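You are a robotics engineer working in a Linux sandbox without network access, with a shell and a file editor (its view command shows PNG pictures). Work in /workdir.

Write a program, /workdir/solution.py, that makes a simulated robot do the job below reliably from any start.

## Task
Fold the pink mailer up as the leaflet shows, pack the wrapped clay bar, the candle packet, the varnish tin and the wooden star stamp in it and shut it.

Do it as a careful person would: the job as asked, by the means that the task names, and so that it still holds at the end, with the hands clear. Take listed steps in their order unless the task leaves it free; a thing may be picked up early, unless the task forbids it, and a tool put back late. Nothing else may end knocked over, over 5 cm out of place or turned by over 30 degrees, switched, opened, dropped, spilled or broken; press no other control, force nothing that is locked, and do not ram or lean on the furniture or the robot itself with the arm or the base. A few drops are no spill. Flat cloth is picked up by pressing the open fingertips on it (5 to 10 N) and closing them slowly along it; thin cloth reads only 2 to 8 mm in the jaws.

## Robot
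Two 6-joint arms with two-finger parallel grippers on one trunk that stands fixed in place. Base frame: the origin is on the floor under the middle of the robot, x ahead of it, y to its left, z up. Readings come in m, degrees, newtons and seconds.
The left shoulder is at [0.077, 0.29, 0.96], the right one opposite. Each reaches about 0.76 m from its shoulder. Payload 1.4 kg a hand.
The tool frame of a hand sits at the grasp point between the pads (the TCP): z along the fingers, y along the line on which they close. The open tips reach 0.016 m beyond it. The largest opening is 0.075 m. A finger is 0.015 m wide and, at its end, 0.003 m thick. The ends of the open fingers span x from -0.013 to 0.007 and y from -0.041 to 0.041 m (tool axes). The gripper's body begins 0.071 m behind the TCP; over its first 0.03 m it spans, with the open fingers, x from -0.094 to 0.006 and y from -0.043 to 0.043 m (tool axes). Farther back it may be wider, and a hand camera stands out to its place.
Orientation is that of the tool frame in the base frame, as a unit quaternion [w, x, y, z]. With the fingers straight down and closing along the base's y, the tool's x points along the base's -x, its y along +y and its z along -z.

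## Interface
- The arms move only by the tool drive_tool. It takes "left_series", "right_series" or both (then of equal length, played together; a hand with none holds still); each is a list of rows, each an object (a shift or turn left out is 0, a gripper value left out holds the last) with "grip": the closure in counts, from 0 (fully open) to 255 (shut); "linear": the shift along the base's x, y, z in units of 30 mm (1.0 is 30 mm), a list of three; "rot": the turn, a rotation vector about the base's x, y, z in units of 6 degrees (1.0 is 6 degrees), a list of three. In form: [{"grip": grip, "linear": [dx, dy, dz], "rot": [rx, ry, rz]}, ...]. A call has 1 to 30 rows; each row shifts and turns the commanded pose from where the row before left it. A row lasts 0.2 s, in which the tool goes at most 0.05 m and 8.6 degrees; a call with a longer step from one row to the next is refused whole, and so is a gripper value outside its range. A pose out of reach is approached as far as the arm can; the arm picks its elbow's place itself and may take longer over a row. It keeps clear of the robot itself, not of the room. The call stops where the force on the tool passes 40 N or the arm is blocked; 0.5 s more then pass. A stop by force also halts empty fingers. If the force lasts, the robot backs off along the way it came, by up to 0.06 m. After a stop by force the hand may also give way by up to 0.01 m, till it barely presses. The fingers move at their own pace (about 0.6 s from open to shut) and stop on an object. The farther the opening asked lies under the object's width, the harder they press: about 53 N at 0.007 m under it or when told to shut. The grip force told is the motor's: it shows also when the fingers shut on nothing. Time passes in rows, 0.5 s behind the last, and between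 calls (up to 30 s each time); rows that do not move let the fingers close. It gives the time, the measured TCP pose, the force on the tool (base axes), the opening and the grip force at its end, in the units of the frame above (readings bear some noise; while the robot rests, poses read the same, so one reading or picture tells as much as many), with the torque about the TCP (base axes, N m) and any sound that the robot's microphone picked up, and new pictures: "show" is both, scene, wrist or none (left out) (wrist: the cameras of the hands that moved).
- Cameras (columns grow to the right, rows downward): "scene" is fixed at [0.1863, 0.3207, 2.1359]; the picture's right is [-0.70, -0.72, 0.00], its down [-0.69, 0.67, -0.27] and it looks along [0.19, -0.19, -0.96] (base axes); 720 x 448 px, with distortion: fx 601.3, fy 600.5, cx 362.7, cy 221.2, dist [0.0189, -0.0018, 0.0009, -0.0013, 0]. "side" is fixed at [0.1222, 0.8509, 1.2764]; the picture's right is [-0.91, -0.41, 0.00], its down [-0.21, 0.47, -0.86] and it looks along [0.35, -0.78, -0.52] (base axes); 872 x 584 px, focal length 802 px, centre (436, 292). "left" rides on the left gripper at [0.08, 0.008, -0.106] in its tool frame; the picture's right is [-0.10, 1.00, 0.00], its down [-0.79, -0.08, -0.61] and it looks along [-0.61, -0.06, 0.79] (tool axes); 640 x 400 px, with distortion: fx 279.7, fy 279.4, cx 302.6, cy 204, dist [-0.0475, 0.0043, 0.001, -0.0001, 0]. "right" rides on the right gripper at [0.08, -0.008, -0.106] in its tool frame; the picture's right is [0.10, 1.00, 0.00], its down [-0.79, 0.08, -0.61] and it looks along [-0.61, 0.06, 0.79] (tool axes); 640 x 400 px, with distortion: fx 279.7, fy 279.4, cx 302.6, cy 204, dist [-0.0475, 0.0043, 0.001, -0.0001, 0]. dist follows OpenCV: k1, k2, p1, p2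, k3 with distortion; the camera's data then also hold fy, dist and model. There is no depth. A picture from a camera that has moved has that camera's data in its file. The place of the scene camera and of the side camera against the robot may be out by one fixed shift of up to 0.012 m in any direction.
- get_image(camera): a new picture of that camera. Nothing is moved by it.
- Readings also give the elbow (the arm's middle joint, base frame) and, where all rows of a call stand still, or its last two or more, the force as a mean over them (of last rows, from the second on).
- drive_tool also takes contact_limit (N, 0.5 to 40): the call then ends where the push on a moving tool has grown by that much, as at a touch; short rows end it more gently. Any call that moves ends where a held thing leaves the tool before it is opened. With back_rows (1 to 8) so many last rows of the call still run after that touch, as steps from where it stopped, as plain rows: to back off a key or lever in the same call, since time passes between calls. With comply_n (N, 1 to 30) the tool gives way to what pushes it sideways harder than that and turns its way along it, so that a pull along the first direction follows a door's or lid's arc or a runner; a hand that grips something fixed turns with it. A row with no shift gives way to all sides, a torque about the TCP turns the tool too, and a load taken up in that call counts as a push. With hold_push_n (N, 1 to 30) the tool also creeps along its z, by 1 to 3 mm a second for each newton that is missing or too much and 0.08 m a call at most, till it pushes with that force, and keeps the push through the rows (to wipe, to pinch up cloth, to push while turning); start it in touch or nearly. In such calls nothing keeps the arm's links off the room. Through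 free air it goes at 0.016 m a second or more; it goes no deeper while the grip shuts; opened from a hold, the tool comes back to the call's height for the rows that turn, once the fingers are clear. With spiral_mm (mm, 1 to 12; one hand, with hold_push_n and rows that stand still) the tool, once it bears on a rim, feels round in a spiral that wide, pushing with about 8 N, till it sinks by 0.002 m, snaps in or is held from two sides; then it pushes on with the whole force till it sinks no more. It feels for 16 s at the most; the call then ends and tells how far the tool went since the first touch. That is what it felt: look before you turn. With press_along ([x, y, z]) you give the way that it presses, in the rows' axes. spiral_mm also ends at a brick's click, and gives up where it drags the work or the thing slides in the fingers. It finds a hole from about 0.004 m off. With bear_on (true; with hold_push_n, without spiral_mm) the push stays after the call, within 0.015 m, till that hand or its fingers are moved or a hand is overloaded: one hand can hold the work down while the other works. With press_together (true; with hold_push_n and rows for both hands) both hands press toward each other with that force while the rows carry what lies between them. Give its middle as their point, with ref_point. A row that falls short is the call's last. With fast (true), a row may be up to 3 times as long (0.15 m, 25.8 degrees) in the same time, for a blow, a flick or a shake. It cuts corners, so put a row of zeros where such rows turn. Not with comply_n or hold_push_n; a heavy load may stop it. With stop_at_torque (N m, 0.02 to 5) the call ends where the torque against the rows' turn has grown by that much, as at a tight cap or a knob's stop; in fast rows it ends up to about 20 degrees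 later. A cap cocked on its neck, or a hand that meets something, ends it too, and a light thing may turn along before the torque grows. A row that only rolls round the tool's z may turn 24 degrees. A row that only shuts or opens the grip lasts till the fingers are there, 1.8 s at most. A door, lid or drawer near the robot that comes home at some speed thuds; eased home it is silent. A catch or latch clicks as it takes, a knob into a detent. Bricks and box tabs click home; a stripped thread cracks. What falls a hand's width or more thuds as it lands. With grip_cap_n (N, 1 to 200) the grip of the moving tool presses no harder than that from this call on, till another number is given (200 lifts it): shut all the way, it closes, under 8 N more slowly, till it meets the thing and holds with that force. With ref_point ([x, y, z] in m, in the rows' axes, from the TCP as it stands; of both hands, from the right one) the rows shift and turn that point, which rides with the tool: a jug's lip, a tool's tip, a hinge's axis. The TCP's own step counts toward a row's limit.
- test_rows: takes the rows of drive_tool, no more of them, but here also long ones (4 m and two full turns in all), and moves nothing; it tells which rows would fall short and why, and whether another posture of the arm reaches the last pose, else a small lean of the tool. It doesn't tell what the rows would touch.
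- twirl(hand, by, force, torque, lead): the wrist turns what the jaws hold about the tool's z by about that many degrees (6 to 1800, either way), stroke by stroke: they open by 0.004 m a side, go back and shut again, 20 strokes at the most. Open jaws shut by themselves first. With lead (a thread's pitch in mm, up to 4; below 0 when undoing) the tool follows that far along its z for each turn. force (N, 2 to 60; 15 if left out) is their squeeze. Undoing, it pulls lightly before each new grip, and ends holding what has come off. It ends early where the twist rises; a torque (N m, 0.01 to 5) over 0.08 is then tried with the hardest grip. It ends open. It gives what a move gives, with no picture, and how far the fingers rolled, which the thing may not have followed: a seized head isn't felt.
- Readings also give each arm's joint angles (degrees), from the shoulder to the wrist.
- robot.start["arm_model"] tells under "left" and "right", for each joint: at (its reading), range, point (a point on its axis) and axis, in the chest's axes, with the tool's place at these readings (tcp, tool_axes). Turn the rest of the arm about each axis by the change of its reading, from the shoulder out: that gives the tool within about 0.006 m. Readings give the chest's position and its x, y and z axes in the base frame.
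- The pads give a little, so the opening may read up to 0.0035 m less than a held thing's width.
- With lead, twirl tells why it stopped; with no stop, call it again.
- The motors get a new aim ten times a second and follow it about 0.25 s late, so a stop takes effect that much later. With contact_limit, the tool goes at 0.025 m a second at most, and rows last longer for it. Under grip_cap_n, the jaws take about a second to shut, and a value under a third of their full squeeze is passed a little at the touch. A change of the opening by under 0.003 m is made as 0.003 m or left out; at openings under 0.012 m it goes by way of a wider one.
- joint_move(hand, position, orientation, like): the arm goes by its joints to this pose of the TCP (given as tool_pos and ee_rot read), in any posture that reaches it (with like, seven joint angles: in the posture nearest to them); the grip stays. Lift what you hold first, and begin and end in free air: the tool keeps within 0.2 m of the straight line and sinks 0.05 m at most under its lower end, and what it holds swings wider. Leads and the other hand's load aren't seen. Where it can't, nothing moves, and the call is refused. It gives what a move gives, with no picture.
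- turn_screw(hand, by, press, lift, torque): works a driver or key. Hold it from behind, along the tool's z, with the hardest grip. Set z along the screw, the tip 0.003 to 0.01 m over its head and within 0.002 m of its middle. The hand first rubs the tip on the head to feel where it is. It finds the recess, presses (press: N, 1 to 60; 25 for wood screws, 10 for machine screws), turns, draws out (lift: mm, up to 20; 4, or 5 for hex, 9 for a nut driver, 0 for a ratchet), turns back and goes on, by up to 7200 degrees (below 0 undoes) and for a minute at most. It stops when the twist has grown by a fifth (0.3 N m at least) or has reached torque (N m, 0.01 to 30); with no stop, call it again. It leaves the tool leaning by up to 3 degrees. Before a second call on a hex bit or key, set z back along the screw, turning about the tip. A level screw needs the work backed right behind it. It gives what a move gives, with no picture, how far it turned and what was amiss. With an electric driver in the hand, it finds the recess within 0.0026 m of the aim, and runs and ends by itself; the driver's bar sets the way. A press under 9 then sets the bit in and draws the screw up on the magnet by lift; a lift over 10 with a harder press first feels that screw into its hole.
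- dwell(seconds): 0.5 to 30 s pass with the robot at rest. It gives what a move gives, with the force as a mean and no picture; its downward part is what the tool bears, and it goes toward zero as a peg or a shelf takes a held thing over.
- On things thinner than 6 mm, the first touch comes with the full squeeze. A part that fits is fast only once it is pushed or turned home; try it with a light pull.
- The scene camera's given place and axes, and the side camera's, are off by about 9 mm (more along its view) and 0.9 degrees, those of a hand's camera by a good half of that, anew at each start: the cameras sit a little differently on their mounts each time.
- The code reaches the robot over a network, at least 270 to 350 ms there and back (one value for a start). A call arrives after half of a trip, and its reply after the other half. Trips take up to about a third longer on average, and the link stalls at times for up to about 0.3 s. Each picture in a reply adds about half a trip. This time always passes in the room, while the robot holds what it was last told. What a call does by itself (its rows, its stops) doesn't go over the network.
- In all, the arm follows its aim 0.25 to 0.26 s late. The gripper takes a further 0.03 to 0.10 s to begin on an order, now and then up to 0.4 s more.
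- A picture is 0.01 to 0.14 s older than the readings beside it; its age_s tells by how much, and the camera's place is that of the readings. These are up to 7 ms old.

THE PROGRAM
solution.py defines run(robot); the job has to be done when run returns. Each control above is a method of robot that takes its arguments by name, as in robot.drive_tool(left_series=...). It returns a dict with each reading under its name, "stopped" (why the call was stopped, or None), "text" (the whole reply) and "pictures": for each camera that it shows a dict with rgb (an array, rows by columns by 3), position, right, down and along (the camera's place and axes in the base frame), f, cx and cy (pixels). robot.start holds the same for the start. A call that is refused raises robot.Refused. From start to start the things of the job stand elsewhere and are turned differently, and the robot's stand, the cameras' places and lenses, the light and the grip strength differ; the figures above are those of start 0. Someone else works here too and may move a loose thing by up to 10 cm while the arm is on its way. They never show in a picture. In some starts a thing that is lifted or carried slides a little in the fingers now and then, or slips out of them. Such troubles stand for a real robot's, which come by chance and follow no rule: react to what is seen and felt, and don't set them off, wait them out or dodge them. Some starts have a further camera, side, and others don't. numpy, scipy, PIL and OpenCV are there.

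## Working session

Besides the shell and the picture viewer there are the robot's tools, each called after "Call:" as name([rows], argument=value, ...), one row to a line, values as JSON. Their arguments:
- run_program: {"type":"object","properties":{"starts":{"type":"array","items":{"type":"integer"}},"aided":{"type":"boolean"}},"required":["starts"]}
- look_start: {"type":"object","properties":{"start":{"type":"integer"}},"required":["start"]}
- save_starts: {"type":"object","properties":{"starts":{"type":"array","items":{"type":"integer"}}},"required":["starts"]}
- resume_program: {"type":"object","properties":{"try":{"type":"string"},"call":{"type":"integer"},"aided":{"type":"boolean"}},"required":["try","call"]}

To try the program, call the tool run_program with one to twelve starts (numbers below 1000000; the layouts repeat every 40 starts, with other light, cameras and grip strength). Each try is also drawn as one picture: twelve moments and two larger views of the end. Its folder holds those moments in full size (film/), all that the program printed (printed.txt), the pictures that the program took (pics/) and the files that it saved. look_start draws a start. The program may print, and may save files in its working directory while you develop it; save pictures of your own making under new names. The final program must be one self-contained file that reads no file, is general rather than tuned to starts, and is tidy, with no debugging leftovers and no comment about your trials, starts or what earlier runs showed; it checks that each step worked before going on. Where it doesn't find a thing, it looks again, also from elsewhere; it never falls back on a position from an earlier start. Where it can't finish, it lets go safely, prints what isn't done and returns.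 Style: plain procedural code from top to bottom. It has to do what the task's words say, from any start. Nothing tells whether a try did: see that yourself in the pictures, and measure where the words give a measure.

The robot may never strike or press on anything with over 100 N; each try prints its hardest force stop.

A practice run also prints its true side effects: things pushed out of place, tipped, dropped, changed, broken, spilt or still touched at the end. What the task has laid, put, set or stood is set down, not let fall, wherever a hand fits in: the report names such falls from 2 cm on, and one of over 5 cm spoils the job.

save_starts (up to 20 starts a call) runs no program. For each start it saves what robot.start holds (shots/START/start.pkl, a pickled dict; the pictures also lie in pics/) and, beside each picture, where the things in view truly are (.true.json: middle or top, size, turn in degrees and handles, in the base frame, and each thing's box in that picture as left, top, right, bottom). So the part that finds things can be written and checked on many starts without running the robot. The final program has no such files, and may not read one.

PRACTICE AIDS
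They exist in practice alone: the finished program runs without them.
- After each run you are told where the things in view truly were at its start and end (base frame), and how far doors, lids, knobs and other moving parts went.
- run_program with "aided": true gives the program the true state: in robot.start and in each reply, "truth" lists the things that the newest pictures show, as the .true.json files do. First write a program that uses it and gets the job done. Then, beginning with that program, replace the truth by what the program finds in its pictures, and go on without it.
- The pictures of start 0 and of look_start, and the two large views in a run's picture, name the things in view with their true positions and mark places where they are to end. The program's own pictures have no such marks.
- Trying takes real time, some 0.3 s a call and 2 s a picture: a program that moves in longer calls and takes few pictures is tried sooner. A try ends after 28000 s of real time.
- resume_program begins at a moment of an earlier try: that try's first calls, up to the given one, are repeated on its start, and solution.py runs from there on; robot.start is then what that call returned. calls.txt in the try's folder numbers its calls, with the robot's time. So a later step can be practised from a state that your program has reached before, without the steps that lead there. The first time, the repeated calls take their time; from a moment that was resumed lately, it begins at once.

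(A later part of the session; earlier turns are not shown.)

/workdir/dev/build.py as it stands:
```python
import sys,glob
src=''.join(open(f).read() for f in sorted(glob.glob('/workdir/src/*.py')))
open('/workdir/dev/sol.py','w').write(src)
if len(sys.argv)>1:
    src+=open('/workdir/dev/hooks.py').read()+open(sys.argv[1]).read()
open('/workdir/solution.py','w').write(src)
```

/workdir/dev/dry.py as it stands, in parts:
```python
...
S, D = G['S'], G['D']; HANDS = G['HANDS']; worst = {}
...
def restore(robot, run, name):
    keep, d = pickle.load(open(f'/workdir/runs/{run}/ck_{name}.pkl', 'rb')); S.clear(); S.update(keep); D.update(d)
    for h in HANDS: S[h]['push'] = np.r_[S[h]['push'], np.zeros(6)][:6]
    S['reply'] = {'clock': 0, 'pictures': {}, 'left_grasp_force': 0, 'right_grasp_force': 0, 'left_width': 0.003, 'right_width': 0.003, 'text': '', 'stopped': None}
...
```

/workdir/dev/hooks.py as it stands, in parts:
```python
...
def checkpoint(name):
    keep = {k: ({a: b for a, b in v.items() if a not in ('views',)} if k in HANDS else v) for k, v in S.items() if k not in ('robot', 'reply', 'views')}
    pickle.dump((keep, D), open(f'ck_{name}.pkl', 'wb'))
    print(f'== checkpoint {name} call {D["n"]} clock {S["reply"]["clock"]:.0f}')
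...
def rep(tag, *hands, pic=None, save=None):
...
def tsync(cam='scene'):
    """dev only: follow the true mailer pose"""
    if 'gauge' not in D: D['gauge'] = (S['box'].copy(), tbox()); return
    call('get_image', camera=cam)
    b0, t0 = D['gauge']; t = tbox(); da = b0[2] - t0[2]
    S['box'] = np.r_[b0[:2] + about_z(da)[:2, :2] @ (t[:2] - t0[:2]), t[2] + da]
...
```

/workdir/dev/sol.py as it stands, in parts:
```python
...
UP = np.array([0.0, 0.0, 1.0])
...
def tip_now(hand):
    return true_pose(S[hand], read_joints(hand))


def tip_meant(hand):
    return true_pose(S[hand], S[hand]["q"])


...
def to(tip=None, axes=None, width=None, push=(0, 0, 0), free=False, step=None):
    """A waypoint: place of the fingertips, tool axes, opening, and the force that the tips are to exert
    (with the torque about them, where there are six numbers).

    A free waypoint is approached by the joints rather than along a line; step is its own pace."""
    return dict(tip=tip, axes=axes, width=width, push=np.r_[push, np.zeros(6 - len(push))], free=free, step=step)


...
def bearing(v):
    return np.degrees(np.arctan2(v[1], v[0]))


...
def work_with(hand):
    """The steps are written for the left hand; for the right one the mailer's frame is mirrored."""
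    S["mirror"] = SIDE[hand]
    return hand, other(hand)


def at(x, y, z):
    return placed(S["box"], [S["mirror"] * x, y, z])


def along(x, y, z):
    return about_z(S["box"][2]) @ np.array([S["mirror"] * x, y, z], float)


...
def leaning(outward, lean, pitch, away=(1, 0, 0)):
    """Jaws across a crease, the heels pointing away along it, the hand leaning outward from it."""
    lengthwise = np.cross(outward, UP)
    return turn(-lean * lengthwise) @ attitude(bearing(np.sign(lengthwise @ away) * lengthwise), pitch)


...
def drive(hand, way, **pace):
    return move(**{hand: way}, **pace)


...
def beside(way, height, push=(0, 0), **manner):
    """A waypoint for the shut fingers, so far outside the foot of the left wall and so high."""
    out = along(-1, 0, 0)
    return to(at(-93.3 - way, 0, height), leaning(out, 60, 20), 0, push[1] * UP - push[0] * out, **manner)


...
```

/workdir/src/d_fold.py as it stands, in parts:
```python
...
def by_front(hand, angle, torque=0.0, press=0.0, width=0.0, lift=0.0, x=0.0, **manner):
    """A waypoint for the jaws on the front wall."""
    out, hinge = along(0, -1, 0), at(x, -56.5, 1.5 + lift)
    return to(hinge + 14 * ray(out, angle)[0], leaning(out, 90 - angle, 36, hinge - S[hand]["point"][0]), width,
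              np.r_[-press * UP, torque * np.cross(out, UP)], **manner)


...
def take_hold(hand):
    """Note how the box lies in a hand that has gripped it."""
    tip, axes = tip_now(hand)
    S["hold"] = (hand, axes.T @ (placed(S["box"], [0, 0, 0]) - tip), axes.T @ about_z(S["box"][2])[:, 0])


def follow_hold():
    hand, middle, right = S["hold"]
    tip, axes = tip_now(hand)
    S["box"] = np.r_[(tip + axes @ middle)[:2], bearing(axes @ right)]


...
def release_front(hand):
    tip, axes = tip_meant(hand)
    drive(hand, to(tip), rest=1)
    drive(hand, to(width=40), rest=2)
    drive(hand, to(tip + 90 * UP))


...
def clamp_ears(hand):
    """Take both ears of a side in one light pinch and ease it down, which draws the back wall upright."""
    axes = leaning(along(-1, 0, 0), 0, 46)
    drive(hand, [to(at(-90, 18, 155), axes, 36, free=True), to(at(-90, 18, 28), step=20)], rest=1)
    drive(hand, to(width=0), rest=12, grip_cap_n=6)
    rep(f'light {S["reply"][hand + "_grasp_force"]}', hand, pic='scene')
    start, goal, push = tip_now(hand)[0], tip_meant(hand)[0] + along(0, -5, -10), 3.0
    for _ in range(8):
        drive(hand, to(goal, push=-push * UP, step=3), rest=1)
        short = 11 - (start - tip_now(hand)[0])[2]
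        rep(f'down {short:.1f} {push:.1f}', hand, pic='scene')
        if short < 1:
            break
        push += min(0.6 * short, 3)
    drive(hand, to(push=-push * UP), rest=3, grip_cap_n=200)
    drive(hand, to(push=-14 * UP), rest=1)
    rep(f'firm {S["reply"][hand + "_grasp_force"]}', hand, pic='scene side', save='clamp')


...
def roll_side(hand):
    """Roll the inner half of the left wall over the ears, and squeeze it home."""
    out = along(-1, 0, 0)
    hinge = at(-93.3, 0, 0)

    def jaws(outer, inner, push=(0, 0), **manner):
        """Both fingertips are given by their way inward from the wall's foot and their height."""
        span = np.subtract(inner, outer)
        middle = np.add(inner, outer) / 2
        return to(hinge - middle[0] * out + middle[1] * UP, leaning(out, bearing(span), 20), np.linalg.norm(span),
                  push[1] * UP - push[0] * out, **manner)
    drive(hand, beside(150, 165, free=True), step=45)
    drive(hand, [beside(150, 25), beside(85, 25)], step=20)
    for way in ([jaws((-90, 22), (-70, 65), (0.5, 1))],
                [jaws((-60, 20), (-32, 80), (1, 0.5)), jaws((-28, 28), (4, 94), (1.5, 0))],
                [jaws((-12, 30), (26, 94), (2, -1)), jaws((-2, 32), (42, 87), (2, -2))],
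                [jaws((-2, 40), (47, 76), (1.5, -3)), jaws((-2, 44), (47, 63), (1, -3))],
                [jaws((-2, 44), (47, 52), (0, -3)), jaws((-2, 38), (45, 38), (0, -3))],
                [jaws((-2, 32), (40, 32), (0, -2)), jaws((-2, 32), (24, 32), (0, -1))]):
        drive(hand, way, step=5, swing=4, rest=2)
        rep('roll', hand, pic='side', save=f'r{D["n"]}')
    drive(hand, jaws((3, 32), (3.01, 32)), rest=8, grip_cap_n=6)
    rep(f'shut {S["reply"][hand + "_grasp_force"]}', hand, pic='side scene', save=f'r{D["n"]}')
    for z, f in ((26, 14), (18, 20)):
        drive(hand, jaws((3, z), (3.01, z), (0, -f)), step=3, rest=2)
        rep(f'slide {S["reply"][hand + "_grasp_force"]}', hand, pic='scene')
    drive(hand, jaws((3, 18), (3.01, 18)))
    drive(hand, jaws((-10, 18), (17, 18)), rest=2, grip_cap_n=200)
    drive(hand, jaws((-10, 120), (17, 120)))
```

```bash
cd /workdir; export OMP_NUM_THREADS=1 OPENBLAS_NUM_THREADS=1
cat > dev/e3.py <<'E'
def run(robot):
    restore(robot,'055_start13','clamp')
    tsync()
    hand, holder = work_with('right')
    D['tolerant']=True
    drive(hand, to(tip_meant(hand)[0]+60*UP))
    out = along(-1, 0, 0)
    hinge = at(-93.3, 0, 0)
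    def jaws(outer, inner, push=(0, 0), **manner):
        span = np.subtract(inner, outer)
        middle = np.add(inner, outer) / 2
        return to(hinge - middle[0] * out + middle[1] * UP, leaning(out, bearing(span), 20), np.linalg.norm(span),
                  push[1] * UP - push[0] * out, **manner)
    drive(hand, beside(150, 165, free=True), step=45)
    drive(hand, [beside(150, 25), beside(85, 25)], step=20)
    drive(hand, [jaws((-90, 22), (-70, 65), (0.5, 1)),jaws((-60, 20), (-32, 80), (1, 0.5)), jaws((-28, 28), (4, 94), (1.5, 0)), jaws((-12, 30), (20, 88), (2, -1))], step=8, swing=5)
    for way in ([jaws((-2, 32), (16, 72), (2, -4)), jaws((-2, 30), (14, 66), (1, -10))],
                [jaws((-2, 30), (14, 63), (1, -16))],
                [jaws((-2, 30), (14, 61), (1, -22))],
                [jaws((-2, 30), (14, 64), (1, -5)), jaws((-2, 32), (20, 84), (2, 0)), jaws((-2, 34), (42, 84), (2, -1))],
                [jaws((-2, 40), (47, 76), (1.5, -2)), jaws((-2, 44), (47, 63), (1, -3)),jaws((-2, 44), (47, 52), (0, -3)), jaws((-2, 38), (45, 38), (0, -3))],
                [jaws((-2, 32), (40, 32), (0, -2)), jaws((-2, 30), (24, 30), (0, -1))],
                [jaws((-2, 24), (14, 24), (0, -4))],
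                [jaws((-2, 18), (9, 18), (0, -6))],
                [jaws((-2, 12), (6, 12), (0, -12))]):
        drive(hand, way, step=5, swing=4, rest=2)
        rep('roll', hand, pic='scene')
    drive(hand, jaws((3, 12), (3.01, 12)), rest=4)
    rep('shut', hand, pic='scene')
    drive(hand, jaws((-10, 18), (17, 18)), rest=2)
    rep('open', hand, pic='scene')
    drive(hand, jaws((-10, 120), (17, 120)))
    rep('',pic='side scene',save='E'); checkpoint('side')
E
python3 dev/build.py dev/e3.py; python3 dev/dry.py
```

```text
rows 123
```

Call:
resume_program(try="055_start13", call=215, aided=true)

```text
start 13: the program ran to its end; ended at 461 s after 30 calls; force stops 0; side effects: kit box left front ear is still touched; kit box left back ear is still touched; kit box front is still touched; picture: runs/058_start13/film.png
truly, at the start (base frame, m): pink mailer middle [0.466, -0.103, 0.741], turned -84.0 degrees; wrapped clay bar middle [0.591, 0.197, 0.749], turned 14.0 degrees; pink mailer inside top [0.47, -0.103, 0.743], turned -84.0 degrees; candle packet middle [0.428, 0.214, 0.749], turned 76.0 degrees; varnish tin middle [0.506, -0.365, 0.749], turned 58.0 degrees; wooden star stamp middle [0.551, -0.446, 0.749], turned -12.0 degrees; pink mailer right front ear middle [0.393, -0.226, 0.741], turned to -0.0 degrees (shut 90.0, open 0.0); pink mailer front wall middle [0.381, -0.112, 0.741], turned to 0.0 degrees (shut 90.0, open 0.0); pink mailer right outer wall middle [0.478, -0.225, 0.741], turned to -0.0 degrees (shut 90.0, open 0.0); pink mailer right wall top middle [0.482, -0.258, 0.741], turned to 0.0 degrees (shut 90.0, open 0.0); pink mailer right inner wall middle [0.485, -0.29, 0.741], turned to 0.0 degrees (shut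 90.0, open 0.0); pink mailer left front ear middle [0.37, 0.003, 0.741], turned to -0.0 degrees (shut 90.0, open 0.0); pink mailer right back ear middle [0.562, -0.209, 0.741], turned to 0.0 degrees (shut 90.0, open 0.0); pink mailer left wall top middle [0.45, 0.052, 0.741], turned to 0.0 degrees (shut 90.0, open 0.0); pink mailer left outer wall middle [0.454, 0.019, 0.741], turned to -0.0 degrees (shut 90.0, open 0.0); pink mailer left inner wall middle [0.447, 0.084, 0.741], turned to 0.0 degrees (shut 90.0, open 0.0)
truly, at the end (base frame, m): pink mailer middle [0.45, 0.014, 0.742], turned -84.0 degrees; wrapped clay bar middle [0.586, 0.223, 0.749], turned -13.0 degrees; pink mailer inside top [0.454, 0.015, 0.744], turned -84.0 degrees; candle packet middle [0.483, 0.25, 0.749], turned 118.0 degrees; varnish tin middle [0.506, -0.365, 0.749], turned 58.0 degrees; wooden star stamp middle [0.551, -0.446, 0.749], turned -12.0 degrees; pink mailer left outer wall middle [0.439, 0.129, 0.761], turned to 42.4 degrees (shut 90.0, open 0.0); pink mailer left front ear middle [0.409, 0.101, 0.771], turned to 89.4 degrees (shut 90.0, open 0.0); pink mailer left back ear middle [0.472, 0.107, 0.769], turned to 89.9 degrees (shut 90.0, open 0.0); pink mailer left wall top middle [0.437, 0.153, 0.783], turned to 1.2 degrees (shut 90.0, open 0.0); pink mailer right inner wall middle [0.46, -0.087, 0.805], turned to 65.8 degrees (shut 90.0, open 0.0); pink mailer left inner wall middle [0.434, 0.176, 0.806], turned to 1.3 degrees (shut 90.0, open 0.0); pink mailer right lid wing middle [0.546, -0.08, 0.848], turned to 0.1 degrees (shut 90.0, open 0.0); pink mailer right wall top middle [0.463, -0.114, 0.793], turned to 43.2 degrees (shut 90.0, open 0.0); pink mailer front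 wall middle [0.393, 0.009, 0.771], turned to 87.8 degrees (shut 90.0, open 0.0); pink mailer back wall middle [0.506, 0.02, 0.772], turned to 91.5 degrees (shut 90.0, open 0.0)
truly, parts that move: pink mailer right front ear turns from 90 (shut) to 0 (open) degrees: -0 at the start, -0 to 94.3 on the way, 89.6 at the end; pink mailer front wall turns from 90 (shut) to 0 (open) degrees: 0 at the start, 0 to 88.2 on the way, 87.8 at the end; pink mailer right outer wall turns from 90 (shut) to 0 (open) degrees: -0 at the start, -0 to 90.5 on the way, 88.8 at the end; pink mailer right wall top turns from 90 (shut) to 0 (open) degrees: 0 at the start, 0 to 77.2 on the way, 43.2 at the end; pink mailer right inner wall turns from 90 (shut) to 0 (open) degrees: 0 at the start, 0 to 111.7 on the way, 65.8 at the end; pink mailer left front ear turns from 90 (shut) to 0 (open) degrees: -0 at the start, -0 to 90.1 on the way, 89.4 at the end; pink mailer right back ear turns from 90 (shut) to 0 (open) degrees: 0 at the start, 0 to 90.1 on the way, 89.5 at the end; pink mailer left wall top turns from 90 (shut) to 0 (open) degrees: 0 at the start, 0 to 1.3 on the way, 1.2 at the end
```

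```bash
cd /workdir; cat runs/058*/out.txt | sed -E 's/ R\[[^]]*\]//g; s/ +/ /g'
```

```text
[222] roll |r [86.7 -1.6 44.6] e[-0.6 -1.5 -3.4] F[ 0 0 -8] w40 | M[450. 15. -84.] z2 t0 RT=70 RO=90 LO=43 LFE=90 LBE=90 RFE=94 RBE=90 RI=11 LT=1 LI=1
[224] roll |r [88. -2.9 42.7] e[ 0.7 -2.8 -3.7] F[ -3 1 -17] w38 | M[450. 15. -84.] z2 t0 RT=75 RO=89 LO=43 LFE=90 LBE=90 RFE=94 RBE=90 RI=14 LT=1 LI=1
[226] roll |r [88.8 -3.6 40.7] e[ 1.5 -3.5 -4.8] F[ -3 2 -23] w36 | M[450. 15. -84.] z1 t0 RT=77 RO=89 LO=43 LFE=90 LBE=90 RFE=94 RI=15 RBE=90 LT=1 LI=1
[228] roll |r [72.4 2.5 59. ] e[-0.9 2.6 0.1] F[-2 0 -3] w66 | M[450. 15. -84.] z2 t0 RT=60 LO=43 RI=6 LFE=90 RO=90 LBE=90 RFE=94 RBE=90 LT=1 LI=1
[230] roll |r [71.2 2.4 39.4] e[-0.6 2.6 1.5] F[ 0 0 -4] w47 | M[450. 15. -84.] z1 t0 RI=59 RT=67 LO=42 LFE=89 RO=90 LBE=90 RFE=94 RBE=90 LT=1 LI=1
[232] roll |r [82.1 2.4 31. ] e[-0.3 2.5 1. ] F[0 0 0] w26 | M[450. 15. -84.] z1 t0 RI=90 RO=90 RT=66 LO=42 LFE=89 RFE=93 RBE=90 LBE=90 LT=1 LI=1
[234] roll |r [88. 0.2 19.5] e[ 0.6 0.3 -4.4] F[-1 1 -9] w16 | M[450. 15. -84.] z1 t0 RI=105 RO=90 LO=42 LFE=90 RT=67 RFE=92 RBE=90 LBE=90 LT=1 LI=1
[236] roll |r [90.9 -8.1 4.8] e[ 1. -7.9 -13.2] F[ 0 1 -7] w11 | M[450. 15. -84.] z1 t0 RO=90 RI=110 RFE=90 LO=42 LFE=90 LBE=90 RBE=90 RT=68 LT=1 LI=1
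[238] roll |r [91.7 -9.6 3. ] e[ 0.3 -9.4 -9. ] F[ 0 2 -16] w9 | M[450. 15. -84.] z1 t0 RO=90 RI=112 RFE=90 LO=42 LFE=90 LBE=90 RBE=90 RT=68 LT=1 LI=1
[240] shut |r [91.1 -7.2 6.2] e[ 0.8 -7.1 -5.8] F[-1 1 -3] w8 | M[450. 15. -84.] z1 t0 RO=90 RI=112 RFE=90 LO=42 LFE=90 LBE=90 RBE=90 RT=68 LT=1 LI=1
[242] open |r [86. -0.6 15.6] e[-3.8 -0.5 -2.3] F[ 1 -1 5] w28 | M[450. 15. -84.] z2 t0 RI=100 RO=89 LO=42 LFE=90 RFE=90 RT=64 RBE=90 LBE=90 LT=1 LI=1
[245] | M[450. 14. -84.] z2 t0 LO=42 LFE=89 LBE=90 LT=1 RI=66 LI=1 RT=43 F=88 RFE=90
== checkpoint side call 245 clock 460
```

```bash
cd /workdir; export OMP_NUM_THREADS=1 OPENBLAS_NUM_THREADS=1
python3 - <<'E'
s=open('src/d_fold.py').read()
s=s.replace("to(at(-90, 18, 155), axes, 36, free=True), to(at(-90, 18, 28), step=20)","to(at(-90, 15, 155), axes, 36, free=True), to(at(-90, 15, 26), step=20)")
s=s.replace("short = 11 - (start - tip_now(hand)[0])[2]","short = 8 + 0.42 * push - (start - tip_now(hand)[0])[2]")
s=s.replace("push += min(0.6 * short, 3)","push += min(0.4 * short, 2)")
s=s.replace("((26, 14), (18, 20))","((26, 10), (20, 15))")
s=s.replace("jaws((-2, 32), (24, 32), (0, -1))]","jaws((-2, 32), (24, 32), (0, -1)), jaws((-2, 32), (14, 32), (0, -1))]")
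open('src/d_fold.py','w').write(s)
E
cat > dev/e3.py <<'E'
def chk(tag):
    follow_hold(); a=S['box'].copy(); tsync(); print('   box',tag,a,'err',a-S['box'])
def run(robot):
    restore(robot,'054_start13','raised')
    hand, holder = work_with('left')
    drive(hand, beside(150,165))
    drive(holder, by_front(holder, 89, 40, 12, lift=10, x=35), rest=1); chk('front')
    clamp_ears(hand)
    take_hold(hand)
    release_front(holder); chk('clamp')
    checkpoint('clamp')
    hand, holder = work_with('right')
    D['tolerant']=True
    drive(hand, to(tip_meant(hand)[0]+60*UP))
    roll_side(hand)
    rep('',pic='side scene',save='E'); checkpoint('side')
E
python3 dev/build.py dev/e3.py; python3 dev/dry.py
```

```text
rows 179
```

Call:
resume_program(try="054_start13", call=201, aided=true)

```text
start 13: the program ran to its end; ended at 469 s after 55 calls; force stops 0; side effects: kit box left front ear is still touched; kit box left back ear is still touched; picture: runs/059_start13/film.png
truly, at the start (base frame, m): pink mailer middle [0.466, -0.103, 0.741], turned -84.0 degrees; wrapped clay bar middle [0.591, 0.197, 0.749], turned 14.0 degrees; pink mailer inside top [0.47, -0.103, 0.743], turned -84.0 degrees; candle packet middle [0.428, 0.214, 0.749], turned 76.0 degrees; varnish tin middle [0.506, -0.365, 0.749], turned 58.0 degrees; wooden star stamp middle [0.551, -0.446, 0.749], turned -12.0 degrees; pink mailer right front ear middle [0.393, -0.226, 0.741], turned to -0.0 degrees (shut 90.0, open 0.0); pink mailer front wall middle [0.381, -0.112, 0.741], turned to 0.0 degrees (shut 90.0, open 0.0); pink mailer right outer wall middle [0.478, -0.225, 0.741], turned to -0.0 degrees (shut 90.0, open 0.0); pink mailer right wall top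 middle [0.482, -0.258, 0.741], turned to 0.0 degrees (shut 90.0, open 0.0); pink mailer right inner wall middle [0.485, -0.29, 0.741], turned to 0.0 degrees (shut 90.0, open 0.0); pink mailer left front ear middle [0.37, 0.003, 0.741], turned to -0.0 degrees (shut 90.0, open 0.0); pink mailer right back ear middle [0.562, -0.209, 0.741], turned to 0.0 degrees (shut 90.0, open 0.0); pink mailer left wall top middle [0.45, 0.052, 0.741], turned to 0.0 degrees (shut 90.0, open 0.0); pink mailer left outer wall middle [0.454, 0.019, 0.741], turned to -0.0 degrees (shut 90.0, open 0.0); pink mailer left inner wall middle [0.447, 0.084, 0.741], turned to 0.0 degrees (shut 90.0, open 0.0)
truly, at the end (base frame, m): pink mailer middle [0.448, 0.016, 0.742], turned -84.0 degrees; wrapped clay bar middle [0.586, 0.223, 0.749], turned -13.0 degrees; pink mailer inside top [0.452, 0.016, 0.744], turned -84.0 degrees; candle packet middle [0.483, 0.25, 0.749], turned 118.0 degrees; varnish tin middle [0.506, -0.365, 0.749], turned 58.0 degrees; wooden star stamp middle [0.551, -0.446, 0.749], turned -12.0 degrees; pink mailer left outer wall middle [0.436, 0.133, 0.758], turned to 34.5 degrees (shut 90.0, open 0.0); pink mailer left front ear middle [0.406, 0.101, 0.771], turned to 91.5 degrees (shut 90.0, open 0.0); pink mailer left back ear middle [0.471, 0.108, 0.771], turned to 91.3 degrees (shut 90.0, open 0.0); pink mailer left wall top middle [0.433, 0.16, 0.777], turned to 1.1 degrees (shut 90.0, open 0.0); pink mailer right inner wall middle [0.459, -0.084, 0.807], turned to 50.0 degrees (shut 90.0, open 0.0); pink mailer left inner wall middle [0.43, 0.186, 0.796], turned to 1.1 degrees (shut 90.0, open 0.0); pink mailer right wall top middle [0.462, -0.112, 0.793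], turned to 54.7 degrees (shut 90.0, open 0.0); pink mailer right lid wing middle [0.551, -0.077, 0.846], turned to 0.1 degrees (shut 90.0, open 0.0); pink mailer front wall middle [0.391, 0.01, 0.771], turned to 87.9 degrees (shut 90.0, open 0.0); pink mailer back wall middle [0.506, 0.022, 0.772], turned to 87.9 degrees (shut 90.0, open 0.0)
truly, parts that move: pink mailer right front ear turns from 90 (shut) to 0 (open) degrees: -0 at the start, -0 to 94.4 on the way, 89.2 at the end; pink mailer front wall turns from 90 (shut) to 0 (open) degrees: 0 at the start, 0 to 87.9 on the way, 87.9 at the end; pink mailer right outer wall turns from 90 (shut) to 0 (open) degrees: -0 at the start, -0 to 90.4 on the way, 88.6 at the end; pink mailer right wall top turns from 90 (shut) to 0 (open) degrees: 0 at the start, 0 to 99.1 on the way, 54.7 at the end; pink mailer right inner wall turns from 90 (shut) to 0 (open) degrees: 0 at the start, 0 to 86.6 on the way, 50 at the end; pink mailer left front ear turns from 90 (shut) to 0 (open) degrees: -0 at the start, -0 to 95 on the way, 91.5 at the end; pink mailer right back ear turns from 90 (shut) to 0 (open) degrees: 0 at the start, 0 to 90.1 on the way, 89.4 at the end; pink mailer left wall top turns from 90 (shut) to 0 (open) degrees: 0 at the start, 0 to 1.4 on the way, 1.1 at the end
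```

```bash
cd /workdir; cat runs/059*/out.txt | sed -E 's/ R\[[^]]*\]//g; s/ +/ /g'
```

```text
 box front [451. 0.5 -88.7] err [ 3.7 -3.3 -3. ]
[207] light 7.9 |l [-91.5 13. 22.6] e[-1.4 -1.9 -3.2] F[ 0 1 -1] w3 | M[447. 15. -84.] z1 t0 LO=34 LFE=90 LBE=90 F=87 RFE=94 LT=1 LI=1 RO=42 RBE=85 B=75
[209] down 2.8 3.0 |l [-92.1 9.1 16.1] e[-1.9 -0.7 0.4] F[ 0 1 -4] w3 | M[447. 15. -84.] z1 t0 LO=34 LFE=90 LBE=90 F=87 RFE=94 LT=1 LI=1 RO=42 RBE=85 B=83
[211] down 2.2 4.1 |l [-92.6 8.4 15.1] e[-2.3 -1.3 -0.7] F[ 0 0 -5] w3 | M[447. 15. -84.] z1 t0 LO=34 LFE=89 LBE=89 F=87 RFE=94 LT=1 LI=1 RO=42 RBE=85 B=84
[213] down 2.1 5.0 |l [-92.6 8.5 14.6] e[-2.3 -1.2 -1.1] F[ 0 0 -6] w3 | M[447. 15. -84.] z1 t0 LO=34 LFE=89 LBE=89 F=87 RFE=94 LT=1 LI=1 RO=42 RBE=85 B=84
[215] down 1.9 5.8 |l [-92.8 8.2 14. ] e[-2.6 -1.5 -1.7] F[ 0 0 -6] w3 | M[447. 15. -84.] z1 t0 LO=34 LFE=89 LBE=89 F=87 RFE=94 LT=1 LI=1 RO=42 RBE=85 B=85
[217] down 1.5 6.6 |l [-93.3 7.9 13.4] e[-3.1 -1.9 -2.4] F[ 0 -1 -6] w3 | M[447. 15. -84.] z1 t0 LO=34 LFE=89 LBE=89 F=87 RFE=94 LT=1 LI=1 RO=42 RBE=85 B=85
[219] down 1.3 7.2 |l [-93.3 7.8 12.9] e[-3. -2. -2.9] F[ 0 -1 -7] w3 | M[448. 15. -84.] z1 t0 LO=34 LFE=89 LBE=89 F=87 RFE=94 LT=1 LI=1 RO=42 RBE=85 B=86
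[221] down 0.1 7.7 |l [-93.4 7. 11.5] e[-3.1 -2.7 -4.3] F[ 0 0 -8] w3 | M[448. 15. -84.] z1 t0 LO=34 LFE=89 LBE=89 F=87 RFE=94 LT=1 LI=1 RO=42 RBE=85 B=87
[225] firm 54.2 |l [-94.8 5.4 9.9] e[-4.4 -4.2 -5.7] F[ 0 0 -14] w2 | M[448. 15. -84.] z1 t0 LO=34 LFE=89 LBE=89 F=87 RFE=94 LT=1 LI=1 RO=42 RBE=85 B=87
 box clamp [447.5 3.5 -85.7] err [-0.8 -0.2 0. ]
== checkpoint clamp call 229 clock 424
[234] roll |r [172.3 -0.5 45.2] e[-1. -0.4 1.8] F[0 0 2] w47 | M[448. 15. -84.] z2 t0 LO=34 LFE=90 RI=1 LBE=90 RT=1 LT=1 RO=45 LI=1 RFE=94 RBE=85 F=87
[236] roll |r [104.8 -0. 60.3] e[-0.5 0.1 -0.7] F[-3 1 -2] w73 | M[448. 15. -84.] z2 t0 LO=34 RT=5 LFE=90 LBE=90 RO=90 RI=4 RFE=94 LT=1 RBE=90 LI=1 F=88
[238] roll |r [72.5 1.6 58.6] e[-0.8 1.7 -0.9] F[-3 1 -4] w70 | M[448. 15. -84.] z1 t0 RT=53 RI=11 LO=34 LFE=90 LBE=90 RO=90 RFE=94 RBE=90 LT=1 LI=1
[240] roll |r [69.4 0.2 49.1] e[-1.4 0.3 -4.4] F[-1 0 -6] w53 | M[448. 16. -84.] z1 t0 RT=87 RI=10 LO=34 LFE=90 LBE=90 RO=90 RFE=94 RBE=90 LT=1 LI=1 F=88
[242] roll |r [69.7 0.9 35.5] e[-2.2 1.1 -2.5] F[ 0 0 -3] w47 | M[448. 16. -84.] z1 t0 RI=26 RT=99 LO=34 RO=90 LFE=91 LBE=90 RFE=94 RBE=90 LT=1 LI=1 F=88
[244] roll |r [85.6 2.1 33. ] e[-1.7 2.2 1.1] F[0 0 0] w17 | M[448. 16. -84.] z1 t0 RI=83 RT=83 RO=90 LO=34 LFE=91 RFE=92 LBE=91 RBE=90 LT=1 LI=1 F=88
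[247] shut 6.2 |r [86.8 2.9 33.2] e[-3.5 3. 1.2] F[0 0 0] w17 | M[448. 16. -84.] z1 t0 RI=84 RT=83 RO=89 LO=34 LFE=91 RFE=91 LBE=91 RBE=89 LT=1 LI=1
[249] slide 6.8 |r [86.8 0.6 27.4] e[-3.6 0.7 1.5] F[ -1 2 -17] w17 | M[448. 16. -84.] z1 t0 RI=84 RO=89 RT=83 LO=34 LFE=91 RFE=90 LBE=91 RBE=89 LT=1 LI=1
[251] slide 9.1 |r [86.2 -1.4 16.7] e[-4.1 -1.3 -3.3] F[ 0 2 -20] w18 | M[448. 16. -84.] z1 t0 RI=86 RO=89 RT=81 RFE=89 LO=34 LFE=91 LBE=91 RBE=89 LT=1 LI=1
[256] | M[448. 16. -84.] z2 t0 LO=34 LFE=92 LBE=91 LT=1 RI=50 LI=1 RT=55 F=88 B=88 RFE=89
== checkpoint side call 256 clock 468
```

```bash
cd /workdir; wc -l src/*.py dev/*.py
```

```text
   331 src/a_core.py
    29 src/a_shape.py
   228 src/b_see.py
    72 src/c_survey.py
   340 src/d_fold.py
     6 dev/build.py
    45 dev/dry.py
    13 dev/e1.py
     9 dev/e2.py
    16 dev/e3.py
    79 dev/hooks.py
   139 dev/lib.py
    14 dev/mosaic.py
    11 dev/off.py
  1000 dev/sol.py
    13 dev/t1.py
     5 dev/t10.py
    24 dev/t11.py
    16 dev/t12.py
    10 dev/t13.py
     9 dev/t2.py
    36 dev/t3.py
    23 dev/t4.py
    11 dev/t5.py
    22 dev/t6.py
     8 dev/t7.py
     9 dev/t8.py
    14 dev/t9.py
    74 dev/vis.py
  2606 total
```

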